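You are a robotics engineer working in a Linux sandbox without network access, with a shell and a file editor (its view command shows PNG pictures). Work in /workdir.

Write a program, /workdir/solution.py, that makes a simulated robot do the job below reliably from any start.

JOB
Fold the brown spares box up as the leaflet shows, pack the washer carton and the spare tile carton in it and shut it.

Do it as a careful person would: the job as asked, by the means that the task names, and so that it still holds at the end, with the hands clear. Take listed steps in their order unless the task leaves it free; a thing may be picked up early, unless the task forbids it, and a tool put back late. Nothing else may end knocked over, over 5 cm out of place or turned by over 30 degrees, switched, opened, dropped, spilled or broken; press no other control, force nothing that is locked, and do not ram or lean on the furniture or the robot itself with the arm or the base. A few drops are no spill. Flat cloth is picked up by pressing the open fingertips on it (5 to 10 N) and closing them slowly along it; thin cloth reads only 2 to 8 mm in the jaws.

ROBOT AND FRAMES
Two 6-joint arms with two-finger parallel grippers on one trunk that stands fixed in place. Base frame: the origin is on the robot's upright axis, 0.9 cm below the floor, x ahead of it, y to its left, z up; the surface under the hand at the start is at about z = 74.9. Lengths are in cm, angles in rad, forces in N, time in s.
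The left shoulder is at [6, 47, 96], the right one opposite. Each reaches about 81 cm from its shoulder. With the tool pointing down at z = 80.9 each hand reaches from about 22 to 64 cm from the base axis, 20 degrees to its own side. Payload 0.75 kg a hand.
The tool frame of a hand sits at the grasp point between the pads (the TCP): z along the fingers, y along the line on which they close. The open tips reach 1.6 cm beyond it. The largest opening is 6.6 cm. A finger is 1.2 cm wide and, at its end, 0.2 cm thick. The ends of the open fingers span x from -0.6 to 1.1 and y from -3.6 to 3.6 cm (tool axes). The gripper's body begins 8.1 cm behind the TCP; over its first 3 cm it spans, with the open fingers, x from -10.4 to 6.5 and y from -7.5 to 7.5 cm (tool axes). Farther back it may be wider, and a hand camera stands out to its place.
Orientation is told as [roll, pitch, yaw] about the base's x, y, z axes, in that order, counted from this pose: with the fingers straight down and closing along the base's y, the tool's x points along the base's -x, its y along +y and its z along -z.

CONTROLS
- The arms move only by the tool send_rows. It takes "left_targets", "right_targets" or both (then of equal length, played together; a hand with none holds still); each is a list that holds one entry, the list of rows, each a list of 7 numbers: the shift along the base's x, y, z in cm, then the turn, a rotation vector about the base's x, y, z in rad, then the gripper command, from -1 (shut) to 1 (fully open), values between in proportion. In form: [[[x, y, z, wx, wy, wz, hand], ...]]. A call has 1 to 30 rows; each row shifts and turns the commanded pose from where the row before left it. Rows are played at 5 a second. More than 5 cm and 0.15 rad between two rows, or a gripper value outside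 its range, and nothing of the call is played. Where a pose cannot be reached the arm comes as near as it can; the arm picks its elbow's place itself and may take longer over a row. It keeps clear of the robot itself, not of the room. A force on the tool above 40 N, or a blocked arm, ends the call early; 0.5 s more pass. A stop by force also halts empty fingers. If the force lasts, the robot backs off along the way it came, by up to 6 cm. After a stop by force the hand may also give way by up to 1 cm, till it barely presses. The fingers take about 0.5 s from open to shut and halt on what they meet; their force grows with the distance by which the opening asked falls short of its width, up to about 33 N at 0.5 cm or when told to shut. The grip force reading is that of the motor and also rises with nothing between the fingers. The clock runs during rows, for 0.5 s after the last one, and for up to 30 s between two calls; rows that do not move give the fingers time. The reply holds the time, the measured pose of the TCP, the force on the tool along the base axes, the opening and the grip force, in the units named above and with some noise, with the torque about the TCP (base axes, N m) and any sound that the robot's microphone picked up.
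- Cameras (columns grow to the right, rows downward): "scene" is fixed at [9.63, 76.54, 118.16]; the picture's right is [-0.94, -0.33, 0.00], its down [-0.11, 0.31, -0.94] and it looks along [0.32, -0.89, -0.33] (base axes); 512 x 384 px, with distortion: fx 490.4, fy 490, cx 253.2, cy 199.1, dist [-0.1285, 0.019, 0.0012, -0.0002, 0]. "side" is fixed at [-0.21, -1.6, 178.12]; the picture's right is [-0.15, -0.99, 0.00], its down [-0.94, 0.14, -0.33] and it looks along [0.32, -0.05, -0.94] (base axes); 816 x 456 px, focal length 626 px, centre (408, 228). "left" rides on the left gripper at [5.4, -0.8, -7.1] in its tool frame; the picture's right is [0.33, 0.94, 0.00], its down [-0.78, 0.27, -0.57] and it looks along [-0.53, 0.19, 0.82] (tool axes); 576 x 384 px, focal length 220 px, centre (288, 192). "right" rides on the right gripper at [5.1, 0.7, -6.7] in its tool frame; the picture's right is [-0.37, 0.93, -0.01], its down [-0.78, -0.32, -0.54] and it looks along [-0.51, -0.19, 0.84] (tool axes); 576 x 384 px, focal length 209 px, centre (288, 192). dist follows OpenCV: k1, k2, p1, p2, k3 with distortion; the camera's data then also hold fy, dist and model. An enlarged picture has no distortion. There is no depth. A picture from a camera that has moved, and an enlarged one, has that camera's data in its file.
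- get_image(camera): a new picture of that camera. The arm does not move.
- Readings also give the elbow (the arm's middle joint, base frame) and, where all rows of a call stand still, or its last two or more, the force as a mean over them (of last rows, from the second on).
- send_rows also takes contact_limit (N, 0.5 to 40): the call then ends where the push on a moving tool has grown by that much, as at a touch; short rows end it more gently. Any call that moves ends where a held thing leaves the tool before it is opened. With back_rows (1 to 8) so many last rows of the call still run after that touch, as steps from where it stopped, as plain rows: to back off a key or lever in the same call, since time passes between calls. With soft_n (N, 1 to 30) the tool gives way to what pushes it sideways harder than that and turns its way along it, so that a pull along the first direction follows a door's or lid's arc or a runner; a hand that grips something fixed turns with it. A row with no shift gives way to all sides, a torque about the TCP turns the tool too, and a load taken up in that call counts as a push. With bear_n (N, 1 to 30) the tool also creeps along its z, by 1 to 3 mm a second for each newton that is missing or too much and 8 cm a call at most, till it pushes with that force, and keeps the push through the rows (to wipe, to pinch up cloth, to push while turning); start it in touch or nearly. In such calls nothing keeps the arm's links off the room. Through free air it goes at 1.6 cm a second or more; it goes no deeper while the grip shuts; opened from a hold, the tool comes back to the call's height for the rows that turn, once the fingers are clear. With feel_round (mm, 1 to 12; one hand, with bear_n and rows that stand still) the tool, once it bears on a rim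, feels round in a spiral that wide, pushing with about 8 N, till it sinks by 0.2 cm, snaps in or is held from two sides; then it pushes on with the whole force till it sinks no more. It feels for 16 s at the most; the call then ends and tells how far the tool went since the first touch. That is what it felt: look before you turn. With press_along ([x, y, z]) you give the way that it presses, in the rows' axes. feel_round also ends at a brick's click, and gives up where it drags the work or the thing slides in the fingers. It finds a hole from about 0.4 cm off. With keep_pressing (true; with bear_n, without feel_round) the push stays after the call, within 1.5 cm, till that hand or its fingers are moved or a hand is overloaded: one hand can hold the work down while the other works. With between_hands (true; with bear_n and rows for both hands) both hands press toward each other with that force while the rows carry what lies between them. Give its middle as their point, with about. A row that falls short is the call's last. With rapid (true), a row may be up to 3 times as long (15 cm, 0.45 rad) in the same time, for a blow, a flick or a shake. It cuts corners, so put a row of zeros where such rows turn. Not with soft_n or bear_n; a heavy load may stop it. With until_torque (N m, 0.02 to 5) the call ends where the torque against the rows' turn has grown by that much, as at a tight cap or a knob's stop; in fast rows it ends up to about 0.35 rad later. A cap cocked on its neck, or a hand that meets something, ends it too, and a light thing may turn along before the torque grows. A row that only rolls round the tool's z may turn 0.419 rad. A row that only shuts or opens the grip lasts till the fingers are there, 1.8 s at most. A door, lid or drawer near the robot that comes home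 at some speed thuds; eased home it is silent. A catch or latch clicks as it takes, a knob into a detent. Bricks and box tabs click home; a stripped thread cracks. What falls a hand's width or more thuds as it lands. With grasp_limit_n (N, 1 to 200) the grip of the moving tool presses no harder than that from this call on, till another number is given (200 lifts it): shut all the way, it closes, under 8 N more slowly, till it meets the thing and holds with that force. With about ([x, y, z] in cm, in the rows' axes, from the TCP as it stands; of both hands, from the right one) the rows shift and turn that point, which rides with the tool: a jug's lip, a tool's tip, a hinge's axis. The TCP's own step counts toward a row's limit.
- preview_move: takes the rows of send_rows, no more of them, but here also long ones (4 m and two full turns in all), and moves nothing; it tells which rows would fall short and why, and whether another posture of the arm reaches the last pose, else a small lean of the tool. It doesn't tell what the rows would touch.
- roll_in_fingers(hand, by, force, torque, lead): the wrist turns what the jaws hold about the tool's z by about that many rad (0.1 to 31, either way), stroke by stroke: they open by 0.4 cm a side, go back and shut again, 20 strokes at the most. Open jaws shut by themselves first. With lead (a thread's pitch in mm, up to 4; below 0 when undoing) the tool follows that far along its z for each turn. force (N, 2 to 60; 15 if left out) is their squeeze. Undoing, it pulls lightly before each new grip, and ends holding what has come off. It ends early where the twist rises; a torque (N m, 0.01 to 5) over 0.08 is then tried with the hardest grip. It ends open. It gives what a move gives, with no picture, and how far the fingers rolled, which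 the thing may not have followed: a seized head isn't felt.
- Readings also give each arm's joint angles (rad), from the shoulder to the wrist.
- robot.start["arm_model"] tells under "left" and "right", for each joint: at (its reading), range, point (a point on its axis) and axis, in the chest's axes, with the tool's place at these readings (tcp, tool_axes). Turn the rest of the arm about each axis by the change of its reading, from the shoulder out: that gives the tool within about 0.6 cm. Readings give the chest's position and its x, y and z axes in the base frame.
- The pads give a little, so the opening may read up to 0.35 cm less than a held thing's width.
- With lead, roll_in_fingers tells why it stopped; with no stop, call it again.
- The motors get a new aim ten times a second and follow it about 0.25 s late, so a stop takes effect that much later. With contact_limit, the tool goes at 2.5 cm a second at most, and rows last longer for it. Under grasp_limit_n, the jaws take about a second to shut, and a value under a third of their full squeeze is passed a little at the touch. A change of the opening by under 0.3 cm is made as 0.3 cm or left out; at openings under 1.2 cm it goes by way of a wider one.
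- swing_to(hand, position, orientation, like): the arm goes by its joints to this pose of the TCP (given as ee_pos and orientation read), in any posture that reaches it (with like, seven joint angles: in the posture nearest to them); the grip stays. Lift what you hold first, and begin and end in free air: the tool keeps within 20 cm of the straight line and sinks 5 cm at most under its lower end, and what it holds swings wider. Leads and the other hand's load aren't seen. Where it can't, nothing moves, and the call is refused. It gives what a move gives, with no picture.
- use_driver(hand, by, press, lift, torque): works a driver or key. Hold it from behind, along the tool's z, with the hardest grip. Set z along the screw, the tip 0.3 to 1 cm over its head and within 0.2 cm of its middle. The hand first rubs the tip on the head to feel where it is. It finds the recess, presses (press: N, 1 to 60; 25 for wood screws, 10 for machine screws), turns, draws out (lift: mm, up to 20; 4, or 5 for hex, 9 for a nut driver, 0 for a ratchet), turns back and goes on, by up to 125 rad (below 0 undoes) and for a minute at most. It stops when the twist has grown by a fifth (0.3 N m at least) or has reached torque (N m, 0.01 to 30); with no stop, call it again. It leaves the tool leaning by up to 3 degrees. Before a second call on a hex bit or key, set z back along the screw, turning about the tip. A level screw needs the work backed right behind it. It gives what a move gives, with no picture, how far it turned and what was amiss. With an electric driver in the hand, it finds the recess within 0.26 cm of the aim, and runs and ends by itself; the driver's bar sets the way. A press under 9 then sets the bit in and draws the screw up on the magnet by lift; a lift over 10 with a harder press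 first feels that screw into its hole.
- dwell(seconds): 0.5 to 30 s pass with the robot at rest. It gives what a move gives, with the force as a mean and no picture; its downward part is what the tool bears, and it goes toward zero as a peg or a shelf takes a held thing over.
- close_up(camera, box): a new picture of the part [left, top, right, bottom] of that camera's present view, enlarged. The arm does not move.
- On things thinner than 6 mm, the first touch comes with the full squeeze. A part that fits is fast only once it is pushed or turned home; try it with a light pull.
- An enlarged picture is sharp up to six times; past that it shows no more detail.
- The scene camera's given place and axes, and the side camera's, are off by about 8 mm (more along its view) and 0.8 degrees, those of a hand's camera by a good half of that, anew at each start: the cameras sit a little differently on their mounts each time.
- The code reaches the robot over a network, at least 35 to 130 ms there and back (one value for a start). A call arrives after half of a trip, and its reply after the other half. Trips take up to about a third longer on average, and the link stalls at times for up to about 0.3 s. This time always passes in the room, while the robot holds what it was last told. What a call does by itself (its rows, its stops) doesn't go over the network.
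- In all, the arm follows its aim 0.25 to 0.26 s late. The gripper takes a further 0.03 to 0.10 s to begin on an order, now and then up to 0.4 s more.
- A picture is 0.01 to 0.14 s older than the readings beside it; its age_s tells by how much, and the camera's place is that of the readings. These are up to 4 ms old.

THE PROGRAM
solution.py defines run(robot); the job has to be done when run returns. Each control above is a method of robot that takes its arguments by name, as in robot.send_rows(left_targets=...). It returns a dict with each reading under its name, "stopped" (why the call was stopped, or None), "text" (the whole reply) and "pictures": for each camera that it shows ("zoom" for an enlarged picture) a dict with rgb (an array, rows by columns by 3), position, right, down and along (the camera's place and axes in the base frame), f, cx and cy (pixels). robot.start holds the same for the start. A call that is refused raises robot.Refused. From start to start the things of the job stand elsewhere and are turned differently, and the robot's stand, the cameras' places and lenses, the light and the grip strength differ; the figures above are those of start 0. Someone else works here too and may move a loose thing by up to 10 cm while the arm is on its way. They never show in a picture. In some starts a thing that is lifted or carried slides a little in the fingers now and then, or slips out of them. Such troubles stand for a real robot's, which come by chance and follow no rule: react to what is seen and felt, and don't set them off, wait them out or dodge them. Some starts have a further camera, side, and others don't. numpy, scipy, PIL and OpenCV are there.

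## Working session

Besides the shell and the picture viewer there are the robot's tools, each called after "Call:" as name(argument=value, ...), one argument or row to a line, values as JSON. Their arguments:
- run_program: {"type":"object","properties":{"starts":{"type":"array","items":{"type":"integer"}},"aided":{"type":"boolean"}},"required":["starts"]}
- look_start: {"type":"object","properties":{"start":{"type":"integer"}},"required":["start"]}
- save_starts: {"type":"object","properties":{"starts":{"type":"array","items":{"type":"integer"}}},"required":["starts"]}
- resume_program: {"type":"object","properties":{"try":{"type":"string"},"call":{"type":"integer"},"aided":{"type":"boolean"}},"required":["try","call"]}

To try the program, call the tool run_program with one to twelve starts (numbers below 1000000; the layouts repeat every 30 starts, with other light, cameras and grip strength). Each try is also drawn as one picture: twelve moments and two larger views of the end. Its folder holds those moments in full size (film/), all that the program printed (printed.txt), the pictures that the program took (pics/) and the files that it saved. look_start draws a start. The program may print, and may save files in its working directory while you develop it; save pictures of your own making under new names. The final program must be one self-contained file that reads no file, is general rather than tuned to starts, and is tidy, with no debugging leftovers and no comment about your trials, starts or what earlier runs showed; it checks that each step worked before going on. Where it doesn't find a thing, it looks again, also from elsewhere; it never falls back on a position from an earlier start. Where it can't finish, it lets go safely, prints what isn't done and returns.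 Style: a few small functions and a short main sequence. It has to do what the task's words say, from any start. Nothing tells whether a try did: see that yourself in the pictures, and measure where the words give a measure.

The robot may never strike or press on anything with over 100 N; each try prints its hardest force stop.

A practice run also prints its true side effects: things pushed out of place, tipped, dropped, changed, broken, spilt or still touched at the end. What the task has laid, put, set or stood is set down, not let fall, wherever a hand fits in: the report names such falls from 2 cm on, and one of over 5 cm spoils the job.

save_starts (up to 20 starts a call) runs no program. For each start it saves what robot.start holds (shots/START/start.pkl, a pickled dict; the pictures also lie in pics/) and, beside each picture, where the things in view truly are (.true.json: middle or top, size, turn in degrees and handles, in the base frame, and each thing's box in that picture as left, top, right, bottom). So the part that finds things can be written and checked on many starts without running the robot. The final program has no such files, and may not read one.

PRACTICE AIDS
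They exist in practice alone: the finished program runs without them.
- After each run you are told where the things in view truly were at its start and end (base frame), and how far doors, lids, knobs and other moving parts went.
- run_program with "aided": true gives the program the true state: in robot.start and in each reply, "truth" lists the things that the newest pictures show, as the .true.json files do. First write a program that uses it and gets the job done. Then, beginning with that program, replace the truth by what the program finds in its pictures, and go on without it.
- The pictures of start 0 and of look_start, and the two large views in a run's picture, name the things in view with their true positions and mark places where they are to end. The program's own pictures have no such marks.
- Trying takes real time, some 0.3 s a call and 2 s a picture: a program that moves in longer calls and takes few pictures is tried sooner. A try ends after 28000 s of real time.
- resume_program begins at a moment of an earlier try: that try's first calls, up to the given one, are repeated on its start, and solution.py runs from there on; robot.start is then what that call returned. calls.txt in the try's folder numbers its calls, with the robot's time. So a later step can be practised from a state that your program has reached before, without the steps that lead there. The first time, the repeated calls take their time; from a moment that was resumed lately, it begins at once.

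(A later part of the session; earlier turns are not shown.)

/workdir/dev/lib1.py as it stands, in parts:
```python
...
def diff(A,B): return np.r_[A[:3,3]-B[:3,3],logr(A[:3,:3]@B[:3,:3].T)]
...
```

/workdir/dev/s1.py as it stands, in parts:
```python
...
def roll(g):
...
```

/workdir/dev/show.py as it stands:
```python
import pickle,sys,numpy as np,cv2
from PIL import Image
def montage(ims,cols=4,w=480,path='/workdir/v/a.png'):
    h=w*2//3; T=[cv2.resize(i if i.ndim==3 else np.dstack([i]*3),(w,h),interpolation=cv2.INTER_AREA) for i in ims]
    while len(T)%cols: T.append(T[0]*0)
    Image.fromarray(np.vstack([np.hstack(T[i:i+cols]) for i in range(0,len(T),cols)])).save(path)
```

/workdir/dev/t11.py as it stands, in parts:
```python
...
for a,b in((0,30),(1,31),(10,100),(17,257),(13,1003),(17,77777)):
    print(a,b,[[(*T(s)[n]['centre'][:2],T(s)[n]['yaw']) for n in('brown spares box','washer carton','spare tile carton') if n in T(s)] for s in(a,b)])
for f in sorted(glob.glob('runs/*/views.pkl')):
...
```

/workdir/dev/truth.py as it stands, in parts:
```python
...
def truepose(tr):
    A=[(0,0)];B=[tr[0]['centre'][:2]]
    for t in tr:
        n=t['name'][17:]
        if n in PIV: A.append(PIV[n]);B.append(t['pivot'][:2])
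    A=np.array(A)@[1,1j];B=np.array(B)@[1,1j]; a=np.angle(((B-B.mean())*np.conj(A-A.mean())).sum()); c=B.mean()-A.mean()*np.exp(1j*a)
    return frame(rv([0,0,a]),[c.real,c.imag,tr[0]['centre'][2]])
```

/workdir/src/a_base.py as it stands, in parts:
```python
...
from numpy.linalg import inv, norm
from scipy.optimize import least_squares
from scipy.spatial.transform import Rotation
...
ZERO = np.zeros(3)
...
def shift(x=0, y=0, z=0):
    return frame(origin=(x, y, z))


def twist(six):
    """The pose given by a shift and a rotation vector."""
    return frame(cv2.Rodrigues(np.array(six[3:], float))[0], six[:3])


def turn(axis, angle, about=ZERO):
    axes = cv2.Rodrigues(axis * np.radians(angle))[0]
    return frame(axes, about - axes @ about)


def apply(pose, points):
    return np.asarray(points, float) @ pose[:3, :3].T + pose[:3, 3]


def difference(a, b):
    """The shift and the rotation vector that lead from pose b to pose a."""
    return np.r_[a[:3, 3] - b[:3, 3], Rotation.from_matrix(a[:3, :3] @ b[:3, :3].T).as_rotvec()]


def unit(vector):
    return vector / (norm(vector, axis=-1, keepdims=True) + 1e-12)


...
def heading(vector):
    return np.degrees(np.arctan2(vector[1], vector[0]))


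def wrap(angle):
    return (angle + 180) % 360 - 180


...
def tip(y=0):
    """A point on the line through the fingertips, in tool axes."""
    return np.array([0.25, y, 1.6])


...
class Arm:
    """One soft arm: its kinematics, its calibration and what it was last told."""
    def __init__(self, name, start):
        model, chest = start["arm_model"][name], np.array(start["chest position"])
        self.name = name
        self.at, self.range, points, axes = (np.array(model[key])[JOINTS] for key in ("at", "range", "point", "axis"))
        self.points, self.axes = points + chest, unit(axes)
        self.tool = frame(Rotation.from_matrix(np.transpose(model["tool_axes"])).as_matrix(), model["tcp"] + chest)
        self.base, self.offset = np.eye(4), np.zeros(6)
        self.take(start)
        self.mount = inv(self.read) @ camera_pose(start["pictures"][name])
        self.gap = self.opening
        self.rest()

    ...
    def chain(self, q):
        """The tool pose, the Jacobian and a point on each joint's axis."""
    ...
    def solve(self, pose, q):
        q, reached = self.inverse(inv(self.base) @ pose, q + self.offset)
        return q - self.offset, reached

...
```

View /workdir/v/a.png

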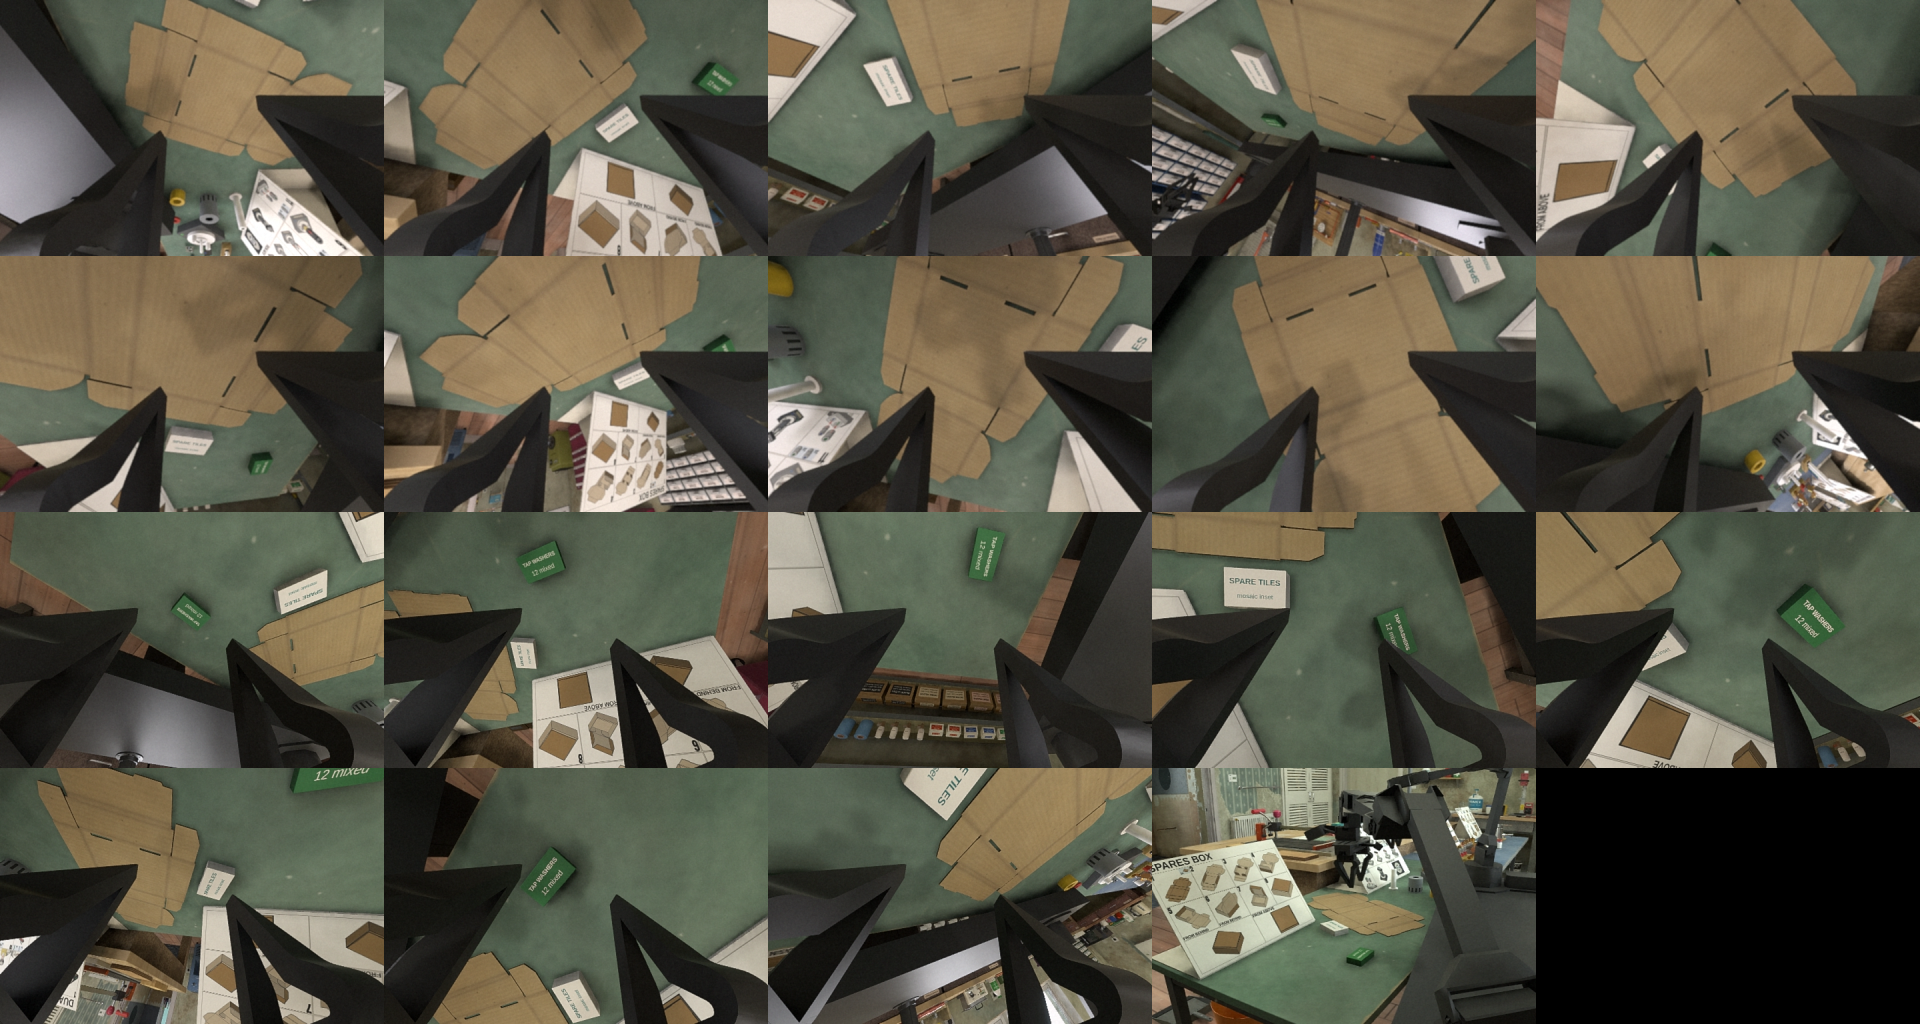

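```bash
cd /workdir && grep -rn "def truepose" -A7 dev/*.py | head -12; cat > src/b_box.py <<'E'

# ---------------------------------------------------------------- the blank

CARD = 0.3


def mirrored(outline):
    return [(-x, y) for x, y in outline[::-1]]


class Panel:
    """A slab of card. Its outline runs anticlockwise from one end of its crease to the other."""

    def __init__(self, parent, outline):
        self.parent = parent
        self.corners = np.c_[outline, np.full(len(outline), CARD / 2)]
        self.hinge, self.axis = self.corners[0], unit(self.corners[0] - self.corners[-1])
        hull = ConvexHull(np.r_[self.corners - CARD / 2 * Z, self.corners + CARD / 2 * Z])
        self.faces = np.unique(hull.equations.round(4), axis=0)
        self.edges = np.array([(point + up * CARD / 2, unit(b - a), np.cross(unit(b - a), Z) + up)
                               for a, b in zip(self.corners, np.roll(self.corners, -1, 0))
                               for point in np.linspace(a, b, int(norm(b - a) / 0.4))[1:-1] for up in (Z, -Z)])


def cut_blank():
    middle = [("base", None, [(7.65, -6.65), (7.65, 6.65)]),
              ("front wall", "base", [(-7.65, -6.65), (-7.8, -7.2), (-7.8, -11.17)]),
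              ("wall top", "front wall", [(-7.4, -11.17), (-7.4, -11.84)]),
              ("inner wall", "wall top", [(-7.4, -11.84), (-7.08, -16.12), (-5.95, -16.12), (-5.78, -16.42),
                                          (-2.62, -16.42), (-2.45, -16.12)]),
              ("back wall", "base", [(7.65, 6.65), (7.65, 11.15)]),
              ("lid", "back wall", [(7.27, 11.15), (7.27, 23.5)]),
              ("flap", "lid", [(6.71, 23.5), (5.57, 27.2)])]
    paired = [("{} side", "base", [(7.65, -6.35), (12.15, -6.35), (12.15, 6.35), (7.65, 6.35)]),
              ("{} front ear", "{} side", [(7.97, -6.35), (7.97, -12.15), (10.95, -12.15), (11.95, -10.13), (11.95, -6.35)]),
              ("{} back ear", "{} side", [(11.95, 6.35), (11.95, 9.6), (10.94, 11.6), (7.97, 11.6), (7.97, 6.35)]),
              ("{} wing", "lid", [(7.25, 11.85), (7.95, 11.97), (8.75, 12.48), (9.85, 13.87), (10.9, 15.98),
                                  (10.9, 21.45), (7.25, 22.85)])]
    panels = {name: Panel(parent, half + mirrored(half)) for name, parent, half in middle}
    for name, parent, right in paired:
        for side, outline in (("right", right), ("left", mirrored(right))):
            panels[name.format(side)] = Panel(parent.format(side), outline)
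    return panels


PANELS = cut_blank()


def folded(folds):
    """For each panel, the pose that takes it from the flat blank to its place."""
    poses = {None: np.eye(4)}
    for name, panel in PANELS.items():
        poses[name] = poses[panel.parent] @ turn(panel.axis, folds.get(name, 0), panel.hinge)
    del poses[None]
    return poses


def hangs_on(name, crease):
    return name == crease or name is not None and hangs_on(PANELS[name].parent, crease)


def cast(eye, rays, poses):
    """For each ray, a number for the first face that it meets (0 for none) and how far off that is."""
    faces, depth = np.zeros(len(rays), int), np.full(len(rays), np.inf)
    for name, pose in poses.items():
        planes = PANELS[name].faces @ inv(pose)
        slope = planes[:, :3] @ rays.T + 1e-12
        along = -(planes @ [*eye, 1])[:, None] / slope
        entry, leave = np.where(slope < 0, along, 0), np.where(slope > 0, along, np.inf)
        hit = entry.max(0) < np.minimum(leave.min(0), depth)
        faces[hit], depth[hit] = 1 + 16 * list(PANELS).index(name) + entry[:, hit].argmax(0), entry[:, hit].max(0)
    return faces, depth

E
sed -i 's/^from scipy.optimize import least_squares$/from scipy.linalg import block_diag\nfrom scipy.spatial import ConvexHull/' src/a_base.py
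cat > dev/u1.py <<'E'
exec(open('dev/show.py').read())
import glob
for d in sorted(glob.glob('runs/062_*')):
    S,V=pickle.load(open(d+'/views.pkl','rb')); o=d[9:].ljust(8)
    for h in('right','left'):
        im=np.vstack([cv2.GaussianBlur(v[2]['rgb'].astype(np.float32),(0,0),1) for v in V if v[0]==h][:3])+4
        u=np.log(im[...,0]/im[...,1]); w=np.log(im[...,2]/im[...,1]); g=im[...,1]
        b=(u<-.08)&(g>40); c=(u>.08)&(g>40)&(w<-.25); f=g<35
        o+=f" | bench {np.median(u[b]):.2f} {np.median(w[b]):.2f} {np.median(g[b]):.0f} card {np.median(u[c]):.2f} {np.median(w[c]):.2f} {np.median(g[c]):.0f} fing {np.median(u[f]):.2f} {np.median(w[f]):.2f}"
    print(o)
E
python3 dev/u1.py
```

```text
dev/t2.py:4:def truepose(tr):
dev/t2.py-5-    A=[(0,0)];B=[tr[0]['centre'][:2]]
dev/t2.py-6-    for t in tr:
dev/t2.py-7-        n=t['name'][17:]
dev/t2.py-8-        if n in PIV: A.append(PIV[n]);B.append(t['pivot'][:2])
dev/t2.py-9-    A=np.array(A)@[1,1j];B=np.array(B)@[1,1j]; a=np.angle(((B-B.mean())*np.conj(A-A.mean())).sum()); c=B.mean()-A.mean()*np.exp(1j*a)
dev/t2.py-10-    return np.array([c.real,c.imag,tr[0]['centre'][2]]),rv([0,0,a])
dev/t2.py-11-allr={}
--
dev/truth.py:2:def truepose(tr):
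dev/truth.py-3-    A=[(0,0)];B=[tr[0]['centre'][:2]]
dev/truth.py-4-    for t in tr:
start0   | bench -0.11 -0.16 104 card 0.18 -0.32 126 fing 0.05 -0.08 | bench -0.13 -0.20 104 card 0.19 -0.35 92 fing 0.04 -0.12
start15  | bench -0.17 -0.43 133 card 0.25 -0.39 165 fing 0.12 -0.18 | bench -0.17 -0.36 143 card 0.15 -0.37 170 fing 0.05 -0.18
start18  | bench -0.17 -0.32 111 card 0.19 -0.32 137 fing 0.07 -0.16 | bench -0.20 -0.38 103 card 0.19 -0.32 83 fing 0.03 -0.23
start19  | bench -0.14 -0.24 94 card 0.22 -0.43 123 fing 0.09 -0.18 | bench -0.13 -0.25 99 card 0.24 -0.44 113 fing 0.09 -0.18
start20  | bench -0.12 -0.21 86 card 0.22 -0.36 126 fing 0.08 -0.13 | bench -0.15 -0.22 107 card 0.18 -0.35 137 fing 0.06 -0.19
start22  | bench -0.14 -0.26 96 card 0.22 -0.35 115 fing 0.07 -0.18 | bench -0.15 -0.24 111 card 0.25 -0.33 129 fing 0.05 -0.17
start26  | bench -0.10 -0.43 149 card 0.25 -0.41 173 fing 0.16 -0.27 | bench -0.10 -0.37 115 card 0.30 -0.37 126 fing 0.16 -0.23
start27  | bench -0.13 -0.21 86 card 0.28 -0.46 105 fing 0.14 -0.22 | bench -0.12 -0.24 105 card 0.14 -0.52 93 fing 0.12 -0.25
start28  | bench -0.09 -0.33 91 card 0.32 -0.36 109 fing 0.20 -0.13 | bench -0.14 -0.38 96 card 0.23 -0.48 70 fing 0.11 -0.26
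start5   | bench -0.17 -0.25 109 card 0.17 -0.38 140 fing 0.08 -0.19 | bench -0.11 -0.24 100 card 0.22 -0.39 93 fing 0.13 -0.22
start6   | bench -0.15 -0.27 95 card 0.25 -0.38 116 fing 0.09 -0.18 | bench -0.34 -0.40 113 card 0.30 -0.34 122 fing 0.18 -0.15
start9   | bench -0.32 -0.22 116 card 0.12 -0.36 126 fing -0.04 -0.05 | bench -0.13 -0.28 135 card 0.27 -0.38 106 fing 0.13 -0.12
```

```bash
cd /workdir && cat dev/truth.py; cat > src/c_see.py <<'E'

# ---------------------------------------------------------------- seeing

class View:
    """A picture from a hand's camera. warm is 1 on card, -1 on the bench and 0 on grey things."""

    def __init__(self, arm, picture):
        self.arm, self.joints = arm, arm.joints
        self.focus, self.centre = picture["f"], np.array([picture["cx"], picture["cy"]]) - 0.5
        self.rgb = cv2.GaussianBlur(picture["rgb"].astype(np.float32), (0, 0), 0.8)
        self.log = np.log(self.rgb + 4)
        red = self.log[..., 0] - self.log[..., 1]
        if arm.bench_colour is None:
            lit = self.rgb[..., 1] > 50
            arm.bench_colour = np.median(self.log[lit & (abs(red - np.percentile(red[lit], 12)) < 0.08)], axis=0)
        self.log -= arm.bench_colour
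        self.red = self.log[..., 0] - self.log[..., 1]
        self.warm = (np.interp(self.red, [0.08, 0.16, 0.25, 0.31], [-1, 0, 0, 1]) * (self.log[..., 1] > -1)).astype(np.float32)

    def camera(self):
        return self.arm.pose(self.joints) @ self.arm.mount

    def pixels(self, points):
        return points[..., :2] / np.maximum(points[..., 2:], 0.1) * self.focus + self.centre

    def rays(self, pixels):
        return np.c_[(pixels - self.centre) / self.focus, np.ones(len(pixels))]


def sample(image, pixels):
    return cv2.remap(image, np.float32(pixels), None, cv2.INTER_LINEAR)


class Outline:
    """The points of the box's edges that a view should show against the bench."""

    def __init__(self, view, seen, folds):
        poses, eye = folded(folds), inv(seen)[:3, 3]
        names = np.concatenate([[name] * len(panel.edges) for name, panel in PANELS.items()])
        edges = np.concatenate([panel.edges @ poses[name][:3, :3].T + [poses[name][:3, 3], ZERO, ZERO]
                                for name, panel in PANELS.items()])
        free = np.all([cast(eye, edges[:, 0] + step * edges[:, 2] - eye, poses)[0] == 0 for step in (0.002, 0.2)], axis=0)
        self.view, self.poses, self.names, self.points = view, poses, names[free], edges[free, 0]
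        self.along, self.outward = edges[free, 1], edges[free, 2]
        self.place(seen)

    def place(self, seen):
        self.at, along, out = (self.view.pixels(apply(seen, self.points + 0.01 * step))
                               for step in (ZERO, self.along, self.outward))
        across = unit(along - self.at) @ [[0, -1], [1, 0]]
        self.across = across * np.sign(((out - self.at) * across).sum(1))[:, None]

    def profile(self, image, steps):
        return sample(image, self.at[:, None] + self.across[:, None] * np.array(steps)[:, None])

    def found(self, reach):
        """Where card gives way to bench near each point, and whether it does."""
        steps = np.arange(-reach - 3, reach + 3.1, 0.5)
        warm, fall = self.profile(self.view.warm, steps), -np.diff(self.profile(self.view.rgb, steps) @ [1, -0.7, 0])
        windows = np.lib.stride_tricks.sliding_window_view(fall, 12, axis=1)
        strength = windows[..., 4:8].sum(2) * (warm[:, :-12] > 0.5) * (warm[:, 12:] < -0.5)
        best = strength.argmax(1)
        weight = np.maximum(windows[np.arange(len(best)), best], 0) ** 2 + 1e-9
        offset = steps[best] + 0.25 + 0.5 * weight @ np.arange(12) / weight.sum(1)
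        return self.at + self.across * offset[:, None], strength.max(1) > 4

    def verdict(self):
        """How many points the picture bears out, and how many it belies."""
        inside, outside = self.profile(self.view.warm, [-3, 3]).T
        return np.array([((inside > 0.5) & (outside < -0.5)).sum(), ((inside < -0.5) | (outside > 0.5)).sum()])


class Box:
    """What is believed about the box and the arms' calibration, with its covariance.

    The unknowns are small changes: to the box's pose, to each fold, and for each
    arm to its base, its joint readings and its camera's mount.
    """

    def __init__(self, arms):
        self.pose, self.folds = shift(*WORKPLACE), dict.fromkeys(PANELS, 0.0)
        first = 6 + len(PANELS)
        self.parts = {arm: slice(first + 18 * i, first + 18 * i + 18) for i, arm in enumerate(arms)}
        arm = np.repeat([0.3, 0.002, 0.01, 0.04, 0.4, 0.8, 0.01], [3, 3, 3, 3, 2, 1, 3])
        self.doubt = np.diag(np.r_[0, 0, 1, 0, 0, 0, np.zeros(len(PANELS)), arm, arm] ** 2)

    def unsure(self, index, spread):
        self.doubt[index], self.doubt[:, index] = 0, 0
        self.doubt[index, index] = np.square(spread)

    def expect(self, name, angle, spread):
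        self.folds[name] = angle
        self.unsure(6 + list(PANELS).index(name), spread)

    def seen(self, view, change):
        """The box's pose in the axes of a view's camera."""
        arm = view.arm
        base, offset, mount = change[self.parts[arm]].reshape(3, 6)
        camera = arm.base @ twist(base) @ arm.chain(view.joints + arm.offset + offset)[0] @ arm.mount @ twist(mount)
        return inv(camera) @ self.pose @ twist(change[:6])

    def slopes(self, view, change):
        """How the box seems to move, in its own axes, with each unknown."""
        back = inv(self.seen(view, change))
        return np.transpose([difference(back @ self.seen(view, change + step), np.eye(4)) * 1e4
                             for step in 1e-4 * np.eye(len(change))])

    def search(self, view):
        """The change within the present doubt that lays the box's outline best on a view."""
        change, random = np.zeros(len(self.doubt)), np.random.default_rng(0)
        seen, slopes = self.seen(view, change), self.slopes(view, change)
        doubt = slopes @ self.doubt @ slopes.T + np.diag(VIEW_NOISE ** 2)
        guesses = random.multivariate_normal(np.zeros(6), doubt, 20000 if doubt[5, 5] > 0.1 else 1500)
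        for blur, spread in ((12, 0.3), (8, 0.2), (6, 0.1), (4, 0.05), (3, 0.03), (2, 0.01), (2, 0)):
            scores = self.scores(view, seen, guesses, blur)
            best = guesses[np.argsort(-scores)[:60]]
            steps = random.multivariate_normal(np.zeros(6), doubt, (25, 60)) * np.linspace(0, spread, 25)[:, None, None]
            guesses = (best + steps).reshape(-1, 6)
        return best[0]
E
```

```text
PIV={'back wall':(0,6.65),'front wall':(0,-6.65),'inner wall':(0,-11.84),'left back ear':(-9.97,6.33),'left front ear':(-9.97,-6.33),'left lid wing':(-7.23,17.33),'left side':(-7.65,0),'lid':(0,11.15),'lid flap':(0,23.5),'right back ear':(9.97,6.33),'right front ear':(9.97,-6.33),'right lid wing':(7.23,17.33),'right side':(7.65,0),'wall top':(0,-11.16)}
def truepose(tr):
    A=[(0,0)];B=[tr[0]['centre'][:2]]
    for t in tr:
        n=t['name'][17:]
        if n in PIV: A.append(PIV[n]);B.append(t['pivot'][:2])
    A=np.array(A)@[1,1j];B=np.array(B)@[1,1j]; a=np.angle(((B-B.mean())*np.conj(A-A.mean())).sum()); c=B.mean()-A.mean()*np.exp(1j*a)
    return frame(rv([0,0,a]),[c.real,c.imag,tr[0]['centre'][2]])
```

```bash
cd /workdir && python3 - <<'E'
s=open('src/c_see.py').read()
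s=s[:s.index('    def search(self, view):')]
s+='''    def bent(self, change):
        return {name: angle + more for (name, angle), more in zip(self.folds.items(), change[6:])}

    def fit(self, views, reach):
        """Lay the outline on the views. Gives the change, the doubt that is left and the pictures' verdict."""
        count = len(self.doubt)
        prior = block_diag(self.doubt, *[np.diag(VIEW_NOISE ** 2)] * len(views))
        change = np.zeros(len(prior))
        slopes = [self.slopes(view, change[:count]) for view in views]
        for reach in np.geomspace(reach, 1.5, 9):
            rows, errors, verdict = [], [], 0
            for i, view in enumerate(views):
                own = slice(count + 6 * i, count + 6 * i + 6)
                outline = Outline(view, self.seen(view, change) @ twist(change[own]), self.bent(change))
                error, sure = outline.error(reach)
                by_pose, by_fold = outline.slopes()
                row = np.zeros((len(error), len(change)))
                row[:, :count], row[:, own], row[:, 6:6 + len(PANELS)] = by_pose @ slopes[i], by_pose, by_fold
                weight = sure / np.hypot(1, 3 * error / reach) / (0.7 + reach / 4)
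                rows.append(row * weight[:, None])
                errors.append((error + row @ change) * weight)
                verdict += outline.verdict()
            rows, errors = np.vstack(rows), np.concatenate(errors)
            doubt = np.linalg.solve(np.eye(len(prior)) + prior @ rows.T @ rows, prior)
            change = doubt @ rows.T @ errors
        return Fit(change[:count], doubt[:count, :count], *verdict)

    def adopt(self, fit):
        self.pose, self.folds, self.doubt = self.pose @ twist(fit.change[:6]), self.bent(fit.change), fit.doubt
        for arm, part in self.parts.items():
            base, offset, mount = fit.change[part].reshape(3, 6)
            arm.base, arm.offset, arm.mount = arm.base @ twist(base), arm.offset + offset, arm.mount @ twist(mount)

    def shape(self):
        return [apply(pose, PANELS[name].corners) for name, pose in folded(self.folds).items()]

    def find(self, views):
        """Search the whole bench for the box."""
        matches = match(mosaic(views, "warm", self.pose[2, 3]), self.shape(), 2.5)
        tries = []
        for _ in range(2):
            self.pose = matches[0][1]
            self.unsure([0, 1, 5], [2, 2, 0.1])
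            tries.append((self.pose, self.fit(views, 36)))
            matches = [(score, pose) for score, pose in matches if pose[:3, 0] @ self.pose[:3, 0] < 0]
        self.pose, fit = max(tries, key=lambda entry: entry[1].good - entry[1].bad)
        return fit


def mosaic(views, layer, height):
    """A map of the bench from above: the mean of a layer over the views that show each place."""
    total, count = 0, 1e-3
    for view in views:
        pixels = view.pixels(apply(inv(view.camera()), MAP + height * Z))
        total, count = total + sample(getattr(view, layer), pixels), count + sample(view.lit, pixels)
    return total / count


def footprint(shape, size):
    mask = np.zeros((2 * size + 1, 2 * size + 1), np.float32)
    for corners in shape:
        cv2.fillPoly(mask, [np.int32(np.round(corners[:, 1::-1] / CELL)) + size], 1)
    return mask


def match(evidence, shape, rim):
    """(score, pose) for each turn of a shape, the best first, where the map shows it and not its rim."""
    matches, size = [], int((norm(np.vstack(shape), axis=1).max() + rim) / CELL) + 1
    disc = cv2.getStructuringElement(cv2.MORPH_ELLIPSE, (2 * int(rim / CELL) + 1,) * 2)
    for yaw in range(0, 360, 4):
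        inside = footprint([apply(turn(Z, yaw), corners) for corners in shape], size)
        around = cv2.dilate(inside, disc) - inside
        scores = cv2.filter2D(evidence, -1, inside - around, borderType=cv2.BORDER_CONSTANT) / (inside + around).sum()
        matches.append((scores.max(), shift(*MAP.reshape(-1, 3)[scores.argmax()]) @ turn(Z, yaw)))
    return sorted(matches, key=lambda entry: -entry[0])
'''
s=s.replace('self.pose = matches[0][1]','self.pose = shift(z=self.pose[2, 3]) @ matches[0][1]')
s=s.replace('class View:','''WORKPLACE = (35.5, 1, 74.2)
CELL = 0.3
MAP = np.dstack(np.meshgrid(np.arange(8, 82, CELL), np.arange(-62, 48, CELL), 0, indexing="ij"))
VIEW_NOISE = np.repeat([0.04, 0.002], 3)

Fit = namedtuple("Fit", "change doubt good bad")


class View:''')
s=s.replace('''        self.warm = (np.interp(self.red, [0.08, 0.16, 0.25, 0.31], [-1, 0, 0, 1]) * (self.log[..., 1] > -1)).astype(np.float32)''','''        self.lit = np.float32(self.log[..., 1] > -1)
        self.warm = np.float32(np.interp(self.red, [0.08, 0.16, 0.22, 0.28], [-1, 0, 0, 1])) * self.lit''')
a=s.index('class Outline:'); b=s.index('class Box:')
s=s[:a]+'''class Outline:
    """The points of the box's edges that a view should show against the bench."""

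    def __init__(self, view, seen, folds):
        self.view, self.seen, self.poses = view, seen, folded(folds)
        names = np.concatenate([[name] * len(panel.edges) for name, panel in PANELS.items()])
        edges = np.concatenate([PANELS[name].edges @ pose[:3, :3].T + [pose[:3, 3], ZERO, ZERO]
                                for name, pose in self.poses.items()])
        eye = inv(seen)[:3, 3]
        for step in (0.002, 0.2):
            free = cast(eye, edges[:, 0] + step * edges[:, 2] - eye, self.poses)[0] == 0
            names, edges = names[free], edges[free]
        self.names, self.points = names, edges[:, 0]
        self.at = view.pixels(apply(seen, self.points))
        across = unit(self.drift(edges[:, 1])) @ [[0, -1], [1, 0]]
        self.across = across * np.sign((self.drift(edges[:, 2]) * across).sum(1))[:, None]

    def drift(self, direction):
        """The pixels by which the points move for each cm in a direction."""
        return (self.view.pixels(apply(self.seen, self.points + 0.01 * direction)) - self.at) / 0.01

    def slopes(self):
        """How the points move outward with the box's pose and with each fold."""
        by_shift = np.transpose([(self.drift(axis) * self.across).sum(1) for axis in (X, Y, Z)])
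        by_fold = []
        for crease, panel in PANELS.items():
            pose, moved = self.poses[crease], np.isin(self.names, [name for name in PANELS if hangs_on(name, crease)])
            swing = np.cross(pose[:3, :3] @ panel.axis, self.points - apply(pose, panel.hinge))
            by_fold.append(np.radians((swing * by_shift).sum(1)) * moved)
        return np.c_[by_shift, np.cross(self.points, by_shift)], np.transpose(by_fold)

    def profile(self, image, steps):
        return sample(image, self.at[:, None] + self.across[:, None] * np.array(steps)[:, None])

    def error(self, reach):
        """How many pixels outside each point card gives way to bench, and whether it does."""
        steps = np.arange(-reach - 3, reach + 3.1, 0.5)
        warm, fall = self.profile(self.view.warm, steps), -np.diff(self.profile(self.view.rgb, steps) @ [1, -0.7, 0])
        windows = np.lib.stride_tricks.sliding_window_view(fall, 12, axis=1)
        strength = windows[..., 4:8].sum(2) * (warm[:, :-12] > 0.5) * (warm[:, 12:] < -0.5)
        best = strength.argmax(1)
        weight = np.maximum(windows[np.arange(len(best)), best], 0) ** 2 + 1e-9
        return steps[best] + 0.25 + 0.5 * weight @ np.arange(12) / weight.sum(1), strength.max(1) > 4

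    def verdict(self):
        """How many points the picture bears out, and how many it belies."""
        inside, outside = self.profile(self.view.warm, [-3, 3]).T
        return np.array([((inside > 0.5) & (outside < -0.5)).sum(), ((inside < -0.5) | (outside > 0.5)).sum()])


'''+s[b:]
open('src/c_see.py','w').write(s)
s=open('src/a_base.py').read()
s=s.replace("        self.gap = self.opening\n","        self.gap, self.bench_colour = self.opening, None\n")
open('src/a_base.py','w').write(s)
E
cat > dev/off2.py <<'E'
import glob,time
for f in('src/a_base','src/b_box','src/c_see','dev/show','dev/truth'): exec(open(f'/workdir/{f}.py').read())
rv=lambda v:cv2.Rodrigues(np.array(v,float))[0]
np.set_printoptions(precision=2,suppress=True,linewidth=200)
def draw(box,v,layer=None):
    a=v.rgb.astype(np.uint8).copy() if layer is None else np.dstack([(getattr(v,layer)*100+128).astype(np.uint8)]*3)
    o=Outline(v,inv(v.camera())@box.pose,box.folds)
    for p,s in zip(o.at,o.error(2)[1]):
        if abs(p).max()<2000: cv2.circle(a,(int(p[0]+.5),int(p[1]+.5)),1,(0,255,255) if s else (255,0,0),-1)
    return a
E
cat > dev/u2.py <<'E'
exec(open('dev/off2.py').read())
ims=[]
for d in sorted(glob.glob('runs/062_*')):
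    S,V=pickle.load(open(d+'/views.pkl','rb')); A={h:Arm(h,S) for h in('left','right')}; W={h:[] for h in A}
    for h,q,p,tr in V: A[h].joints=q; W[h].append(View(A[h],p))
    box=Box(list(A.values())); T=shift(z=-.15)@truepose(S['truth']); t0=time.time()
    f=box.find(W['right'][:3]); box.adopt(f); print(d[9:],f[2:],difference(box.pose,T),round(time.time()-t0,1))
    ims+=[draw(box,W['right'][0],'warm')]
montage(ims,4,400)
E
python3 dev/u2.py
```

```text
start0 (np.int64(435), np.int64(19)) [-0.32  0.75 -0.4  -0.    0.    0.09] 0.8
start15 (np.int64(351), np.int64(12)) [-1.15  0.95 -0.28  0.    0.    0.05] 0.7
start18 (np.int64(425), np.int64(31)) [-0.28 -0.38 -0.17  0.    0.   -0.03] 0.8
start19 (np.int64(325), np.int64(14)) [-0.64 -0.55  0.19  0.    0.    0.03] 0.8
start20 (np.int64(325), np.int64(76)) [-0.58  1.03 -0.35 -0.    0.   -0.01] 0.8
start22 (np.int64(411), np.int64(47)) [ 0.42 -0.47  0.26  0.   -0.   -0.03] 0.7
start26 (np.int64(321), np.int64(69)) [-0.18 -0.81  0.16 -0.    0.   -0.08] 0.8
start27 (np.int64(358), np.int64(56)) [-0.56 -1.02 -0.03 -0.   -0.   -0.08] 0.8
start28 (np.int64(413), np.int64(27)) [ 0.62  0.04  0.29 -0.   -0.   -0.01] 0.8
start5 (np.int64(384), np.int64(38)) [ 0.26 -0.12  0.51 -0.    0.   -0.03] 0.7
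start6 (np.int64(386), np.int64(60)) [ 0.49 -0.63  0.06  0.   -0.   -0.  ] 0.8
start9 (np.int64(253), np.int64(70)) [ 0.71 -0.29  0.31 -0.   -0.    0.01] 0.8
```

View /workdir/v/a.png

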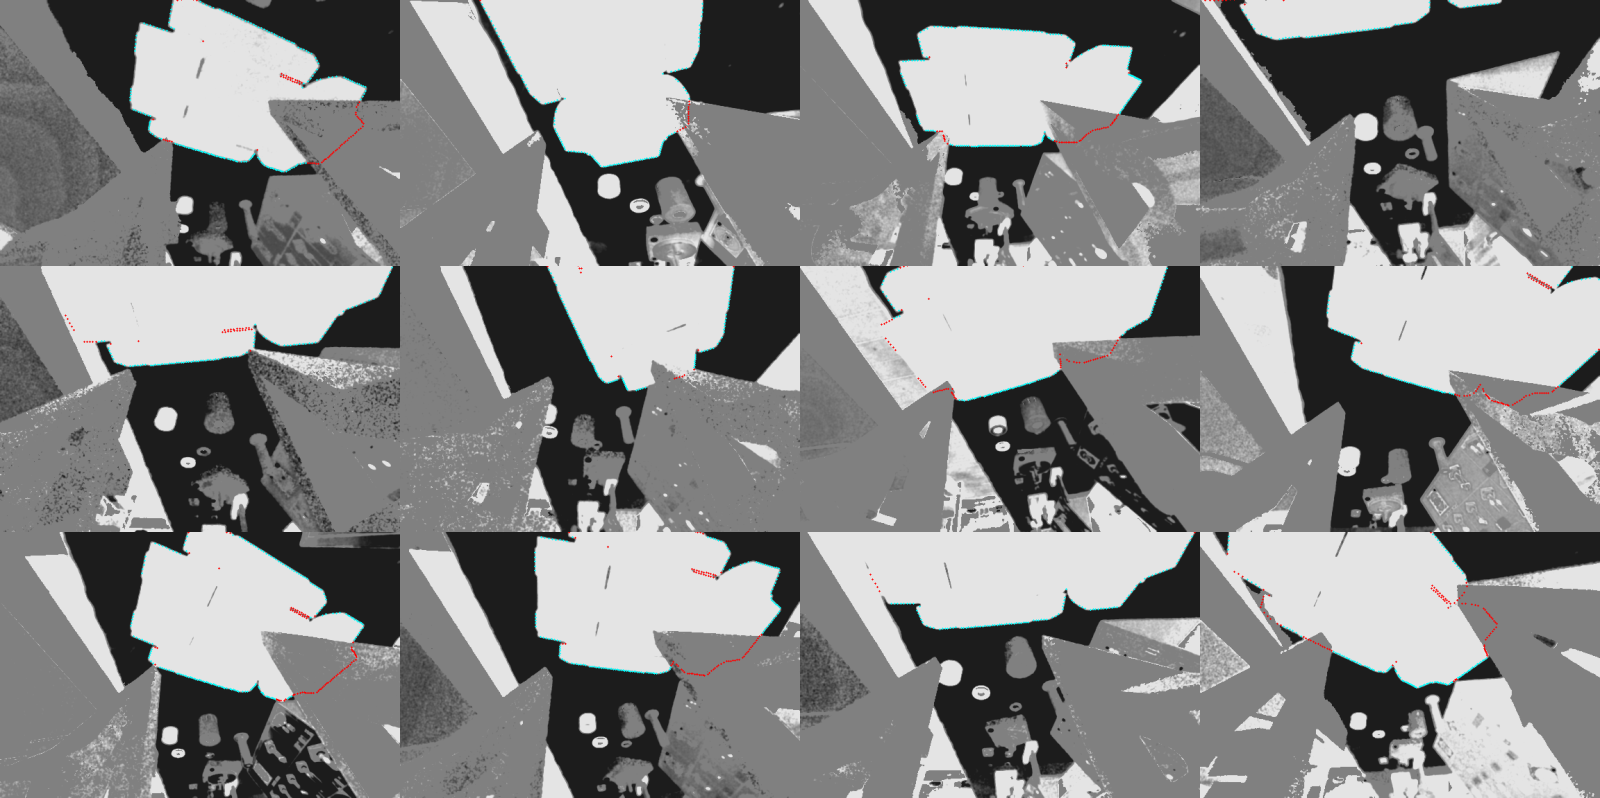

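```bash
cd /workdir && cat > dev/u3.py <<'E'
exec(open('dev/off2.py').read())
ims=[];ALL={}
for d in sorted(glob.glob('runs/062_*')):
    S,V=pickle.load(open(d+'/views.pkl','rb')); A={h:Arm(h,S) for h in('left','right')}; W={h:[] for h in A}
    for h,q,p,tr in V: A[h].joints=q; W[h].append(View(A[h],p)); W[h][-1].tr=tr
    box=Box(list(A.values())); T=shift(z=-.15)@truepose(S['truth'])
    box.adopt(box.find(W['right'][:3])); inn=[]; bad=[]
    for v in W['right'][3:]+W['left']:
        z=np.zeros(len(box.doubt)); tipc=apply(inv(v.arm.mount),tip()); a=apply(inv(box.seen(v,z)),tipc)
        N=VIEW_NOISE; f=box.fit([v],30 if v.arm.name=='left' else 15); box.adopt(f); bad+=[(int(f.good),int(f.bad))]*int(f.bad>.4*f.good)
    for v in W['right'][3:]:
        keep=box.doubt; box.doubt=np.diag(np.r_[[1]*3,[.01]*3,np.zeros(len(z)-6)]); f=box.fit([v],5); box.doubt=keep
        tipc=apply(inv(v.arm.mount),tip()); inn.append(apply(inv(box.seen(v,z)),tipc)-apply(inv(box.seen(v,f.change)),tipc))
    sd=np.sqrt(np.diag(box.doubt))
    print(d[14:].ljust(2),difference(box.pose,T)[[0,1,2,5]],'res',np.sqrt(np.mean(np.square(inn),0)),'mount sd R',sd[box.parts[A['right']]][12:15],'L',sd[box.parts[A['left']]][12:15],bad)
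    ALL[d]=(S,A,W,box)
    for v in (W['right'][4],W['left'][1]):
        a=(255*(v.rgb/255)**.6).astype(np.uint8)
        for s in(1,-1):
            P=[(.25+k*(.6+.2*b),s*(3.3+o*(.2+.25*b)),1.6-b) for b in(0,8) for k in(1,-1) for o in(0,1)]
            cv2.polylines(a,[cv2.convexHull(np.int32(v.pixels(apply(inv(v.arm.mount),P))+.5))],True,(255,0,0))
        ims.append(a)
    o='   '
    for n in('washer carton','spare tile carton'):
        C=[]
        for v in W['left'][:3]:
            t=[t for t in v.tr+S['truth'] if t['name']==n]
            if not t: continue
            t=t[0]; P=apply(shift(*t['centre'])@turn(Z,t['yaw']),[(x,y,1) for x in np.linspace(-2.5,2.5,9) for y in np.linspace(-1.2,1.2,7)])
            c=np.median(sample(v.log,v.pixels(apply(inv(v.camera())@box.pose@inv(T),P))[None])[0],0)
            if c.any() and c[1]>-1: C.append([c[0]-c[1],c[1],c[2]-c[1]])
        o+=' '.join(map(str,np.array(C)[:2]))+' | '
    v=W['right'][1]; c=np.median(v.log[v.warm>.5],0); print(o,np.array([c[0]-c[1],c[1],c[2]-c[1]]))
montage(ims[:8],4,400)
E
python3 dev/u3.py
```

```text
0  [-0.19  0.28 -0.13  0.  ] res [0.05 0.04 0.02] mount sd R [0.06 0.04 0.05] L [0.06 0.06 0.07] []
   [-0.33  0.01 -0.25] [-0.35 -0.03 -0.28] | [0.17 0.71 0.1 ] [0.15 0.64 0.1 ] |  [ 0.3   0.1  -0.15]
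15 [-0.55  0.23 -0.2  -0.01] res [0.15 0.1  0.05] mount sd R [0.07 0.05 0.06] L [0.06 0.04 0.05] []
   [-0.38  0.16 -0.2 ] [-0.4   0.01 -0.21] | [0.18 0.57 0.34] [0.12 0.31 0.26] |  [0.42 0.24 0.05]
18 [-0.27 -0.21  0.15 -0.  ] res [0.02 0.04 0.02] mount sd R [0.06 0.04 0.05] L [0.06 0.07 0.09] []
   [-0.42  0.29 -0.22] [-0.47  0.07 -0.26] | [0.18 0.72 0.22] [0.18 0.59 0.19] |  [0.35 0.24 0.02]
19 [-0.48 -0.07  0.13 -0.  ] res [0.04 0.07 0.03] mount sd R [0.06 0.07 0.08] L [0.06 0.06 0.08] []
   [-0.32  0.56 -0.19] [-0.36  0.43 -0.23] | [0.17 0.83 0.1 ] [0.17 0.83 0.1 ] |  [ 0.41  0.17 -0.19]
20 [-0.31  0.13  0.05 -0.  ] res [0.04 0.11 0.08] mount sd R [0.06 0.05 0.07] L [0.06 0.05 0.07] []
   [-0.34  0.43 -0.23] [-0.4   0.52 -0.29] | [0.16 0.84 0.13] [0.15 0.86 0.13] |  [ 0.34  0.34 -0.17]
22 [0.91 0.25 0.17 0.  ] res [0.05 0.02 0.04] mount sd R [0.06 0.05 0.06] L [0.06 0.04 0.05] []
   [-0.45  0.04 -0.39] [-0.29  0.05 -0.28] | [0.16 0.68 0.13] [0.18 0.68 0.13] |  [ 0.36  0.14 -0.09]
26 [ 0.13 -0.55  0.14 -0.01] res [0.03 0.04 0.04] mount sd R [0.06 0.04 0.05] L [0.07 0.07 0.07] []
   [-0.17  0.25  0.01] [-0.24  0.14 -0.07] | [0.18 0.51 0.24] [0.13 0.66 0.27] |  [ 0.36  0.24 -0.03]
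27 [-0.95 -0.37  0.21 -0.01] res [0.04 0.06 0.03] mount sd R [0.06 0.04 0.05] L [0.06 0.05 0.06] []
   [-0.18  0.17 -0.24] [-0.19  0.15 -0.22] | [0.19 0.44 0.06] [0.21 0.54 0.06] |  [ 0.39  0.15 -0.26]
28 [0.55 0.32 0.19 0.01] res [0.04 0.03 0.02] mount sd R [0.06 0.04 0.05] L [0.06 0.05 0.06] []
   [-0.33  0.33 -0.28] [-0.31  0.36 -0.2 ] | [0.15 0.95 0.22] [0.16 0.91 0.23] |  [ 0.37 -0.03 -0.09]
5  [0.11 0.37 0.28 0.01] res [0.04 0.04 0.02] mount sd R [0.06 0.04 0.05] L [0.06 0.06 0.06] []
   [-0.36  0.2  -0.29] [-0.38  0.19 -0.32] | [0.16 0.68 0.13] [0.13 0.71 0.13] |  [ 0.34  0.29 -0.13]
6  [ 0.11 -0.24  0.07 -0.  ] res [0.05 0.03 0.02] mount sd R [0.06 0.04 0.06] L [0.06 0.04 0.06] []
   [-0.19  0.09 -0.16] [-0.24  0.07 -0.19] | [0.2  0.52 0.07] [0.18 0.54 0.07] |  [ 0.41  0.17 -0.11]
9  [0.01 0.13 0.26 0.01] res [0.07 0.05 0.03] mount sd R [0.06 0.06 0.08] L [0.07 0.07 0.07] [(41, 20)]
   [-0.21  0.08 -0.22] [-0.27  0.06 -0.27] | [0.18 0.56 0.18] [ 0.25 -0.99  0.15] |  [ 0.46  0.22 -0.13]
```

View /workdir/v/a.png

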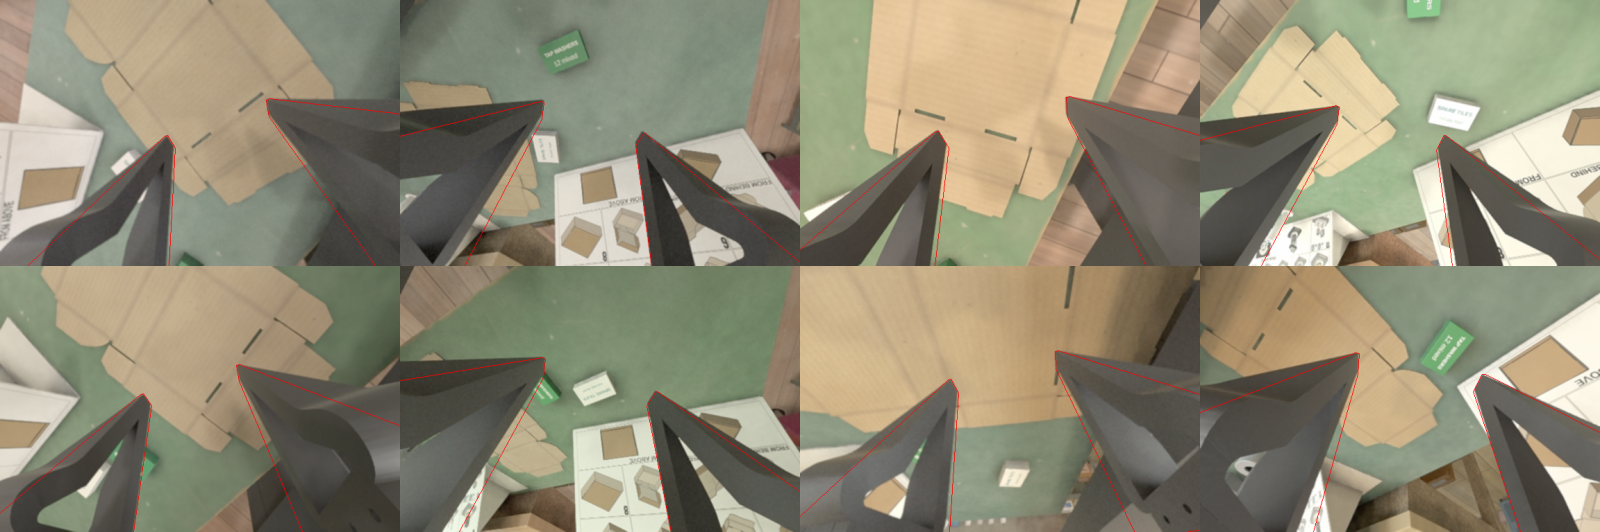

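```bash
cd /workdir && python3 - <<'E'
s=open('src/c_see.py').read()
a=s.index('class View:'); b=s.index('    def camera(self):')
s=s[:a]+'''def ramp(values, low, high):
    return np.clip((values - low) / (high - low), 0, 1)


class View:
    """A picture from a hand's camera, with layers that run from -1 (no) to 1 (yes) and are 0 on the fingers."""

    def __init__(self, arm, picture):
        self.arm, self.joints = arm, arm.joints
        self.focus, self.centre = picture["f"], np.array([picture["cx"], picture["cy"]]) - 0.5
        self.rgb = cv2.GaussianBlur(picture["rgb"].astype(np.float32), (0, 0), 0.8)
        self.shown = np.ones(self.rgb.shape[:2], np.float32)
        for side in (1, -1):
            finger = apply(inv(arm.mount), (FINGER + arm.opening / 2 * Y) * [1, side, 1])
            cv2.fillConvexPoly(self.shown, cv2.convexHull(np.int32(self.pixels(finger))), 0)
        colour = np.log(self.rgb + 4)
        if arm.bench_colour is None:
            lit = colour[self.rgb[..., 1] * self.shown > 40]
            redness = lit[:, 0] - lit[:, 1]
            arm.bench_colour = np.median(lit[abs(redness - np.percentile(redness, 12)) < 0.08], axis=0)
        self.colour = colour - arm.bench_colour
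        red, green, blue = cv2.split(self.colour)
        pale, lit = ramp(blue, 0.3, 0.45), ramp(green, -1.4, -1.1)
        bench, card = ramp(red - green, 0.16, 0.08), ramp(red - green, 0.2, 0.27)
        self.card = (card - bench) * (1 - pale) * lit * self.shown
        self.white = (2 * pale * ramp(red - green, 0.35, 0.28) - 1) * self.shown
        self.green = (2 * ramp(green - 0.7 * red - 0.3 * blue, 0.06, 0.13) * lit - 1) * self.shown

'''+s[b:]
s=s.replace('VIEW_NOISE = ','''FINGER = np.array([(x, y, z) for xs, ys, z in (((-0.4, 0.9), (-0.1, 0.3), 1.75), ((-1, 3.2), (0, 3.2), -6.9))
                   for x in xs for y in ys])
CARTON = np.array([(3.65, 2.25, 0), (-3.65, 2.25, 0), (-3.65, -2.25, 0), (3.65, -2.25, 0)])
VIEW_NOISE = ''')
s=s.replace('view.warm','view.card').replace('"warm"','"card"').replace('warm','card').replace('view.lit','view.shown')
s=s.replace('    for yaw in range(0, 360, 4):','    evidence = cv2.GaussianBlur(evidence, (0, 0), 1.3)\n    for yaw in range(0, 360, 4):')
open('src/c_see.py','w').write(s)
E
cat > dev/u4.py <<'E'
exec(open('dev/off2.py').read())
ims=[];M=[]
for d in sorted(glob.glob('runs/062_*')):
    S,V=pickle.load(open(d+'/views.pkl','rb')); A={h:Arm(h,S) for h in('left','right')}; W={h:[] for h in A}
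    for h,q,p,tr in V: A[h].joints=q; W[h].append(View(A[h],p)); W[h][-1].tr=tr
    box=Box(list(A.values())); T=shift(z=-.15)@truepose(S['truth'])
    f=box.find(W['right'][:3]); box.adopt(f); o=f'{d[14:]:3}{f.good} {f.bad} '
    for v in W['right'][3:]+W['left']: box.adopt(box.fit([v],30 if v.arm.name=='left' else 15))
    z=box.pose[2,3]
    for n,l in(('washer carton','green'),('spare tile carton','white')):
        t=[t for t in W['left'][1].tr+S['truth'] if t['name']==n][0]; P=box.pose@inv(T)@shift(*t['centre'])@turn(Z,t['yaw'])
        e=mosaic(W['left'][:3],l,z+2); sc,p=match(e,[CARTON],1.2)[0]; e[norm(MAP-p[:3,3],axis=2)<5]=-1; s2,p2=match(e,[CARTON],1.2)[0]
        o+=f"| {sc:.2f} next {s2:.2f} {p2[:2,3].round()} err {(p-P)[:2,3]} {wrap(2*(heading(p[:,0])-heading(P[:,0])))/2:.0f} "
    print(o)
    vs=W['left'][:3]+W['right'][:3]
    M.append(np.uint8(127+127*np.dstack([mosaic(vs,l,z) for l in('card','green','white')]))[::-1,::-1]); ims.append(np.uint8(W['left'][1].rgb*(.6+.4*W['left'][1].shown[...,None])+(1-W['left'][1].shown[...,None])*[60,0,0]))
montage(M+ims[:4],4,400)
E
python3 dev/u4.py
```

```text
0  411 19 | 0.58 next 0.25 [20. 28.] err [0.12 0.11] 2 | 0.78 next 0.51 [ 71. -28.] err [-0.15  0.35] 3 
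15 330 6 | 0.63 next 0.22 [67. 34.] err [ 0.32 -0.17] 1 | 0.76 next 0.50 [58.  1.] err [-0.06  0.1 ] 2 
18 390 23 | 0.61 next 0.23 [23. 25.] err [0.03 0.62] 7 | 0.76 next 0.50 [54. -9.] err [-0.28  0.34] 3 
19 313 26 | 0.63 next 0.23 [31. -8.] err [-0.19 -0.07] 1 | 0.76 next 0.62 [ 60. -27.] err [ 0.16 -0.03] 1 
20 250 72 | 0.64 next 0.36 [ 30. -38.] err [-0.01 -0.01] 2 | 0.76 next 0.58 [ 64. -24.] err [ 0.16 -0.62] 3 
22 399 45 | 0.63 next 0.22 [79. 37.] err [-0.16 -0.42] -4 | 0.68 next 0.57 [ 63. -31.] err [-0.55 -0.26] -5 
26 263 67 | 0.58 next 0.38 [ 37. -46.] err [0.04 0.34] -0 | 0.78 next 0.60 [ 69. -34.] err [-0.19  0.07] 4 
27 326 48 | 0.62 next 0.24 [ 30. -11.] err [0.25 0.57] 1 | 0.72 next 0.53 [ 64. -43.] err [-0.1   0.18] 1 
28 363 29 | 0.62 next 0.22 [26. 23.] err [-0.18  0.15] -1 | 0.78 next 0.54 [ 61. -48.] err [-0.07  0.28] 0 
5  368 41 | 0.65 next 0.23 [24. 25.] err [0.03 0.18] 0 | 0.69 next 0.51 [ 66. -15.] err [0.07 0.19] 1 
6  359 57 | 0.58 next 0.24 [19. 28.] err [ 0.18 -0.3 ] -3 | 0.72 next 0.54 [56. 44.] err [-0.06 -0.14] 0 
9  242 73 | 0.60 next 0.25 [17. 30.] err [0.37 0.56] 2 | 0.77 next 0.51 [ 72. -24.] err [0.15 0.22] -2 
```

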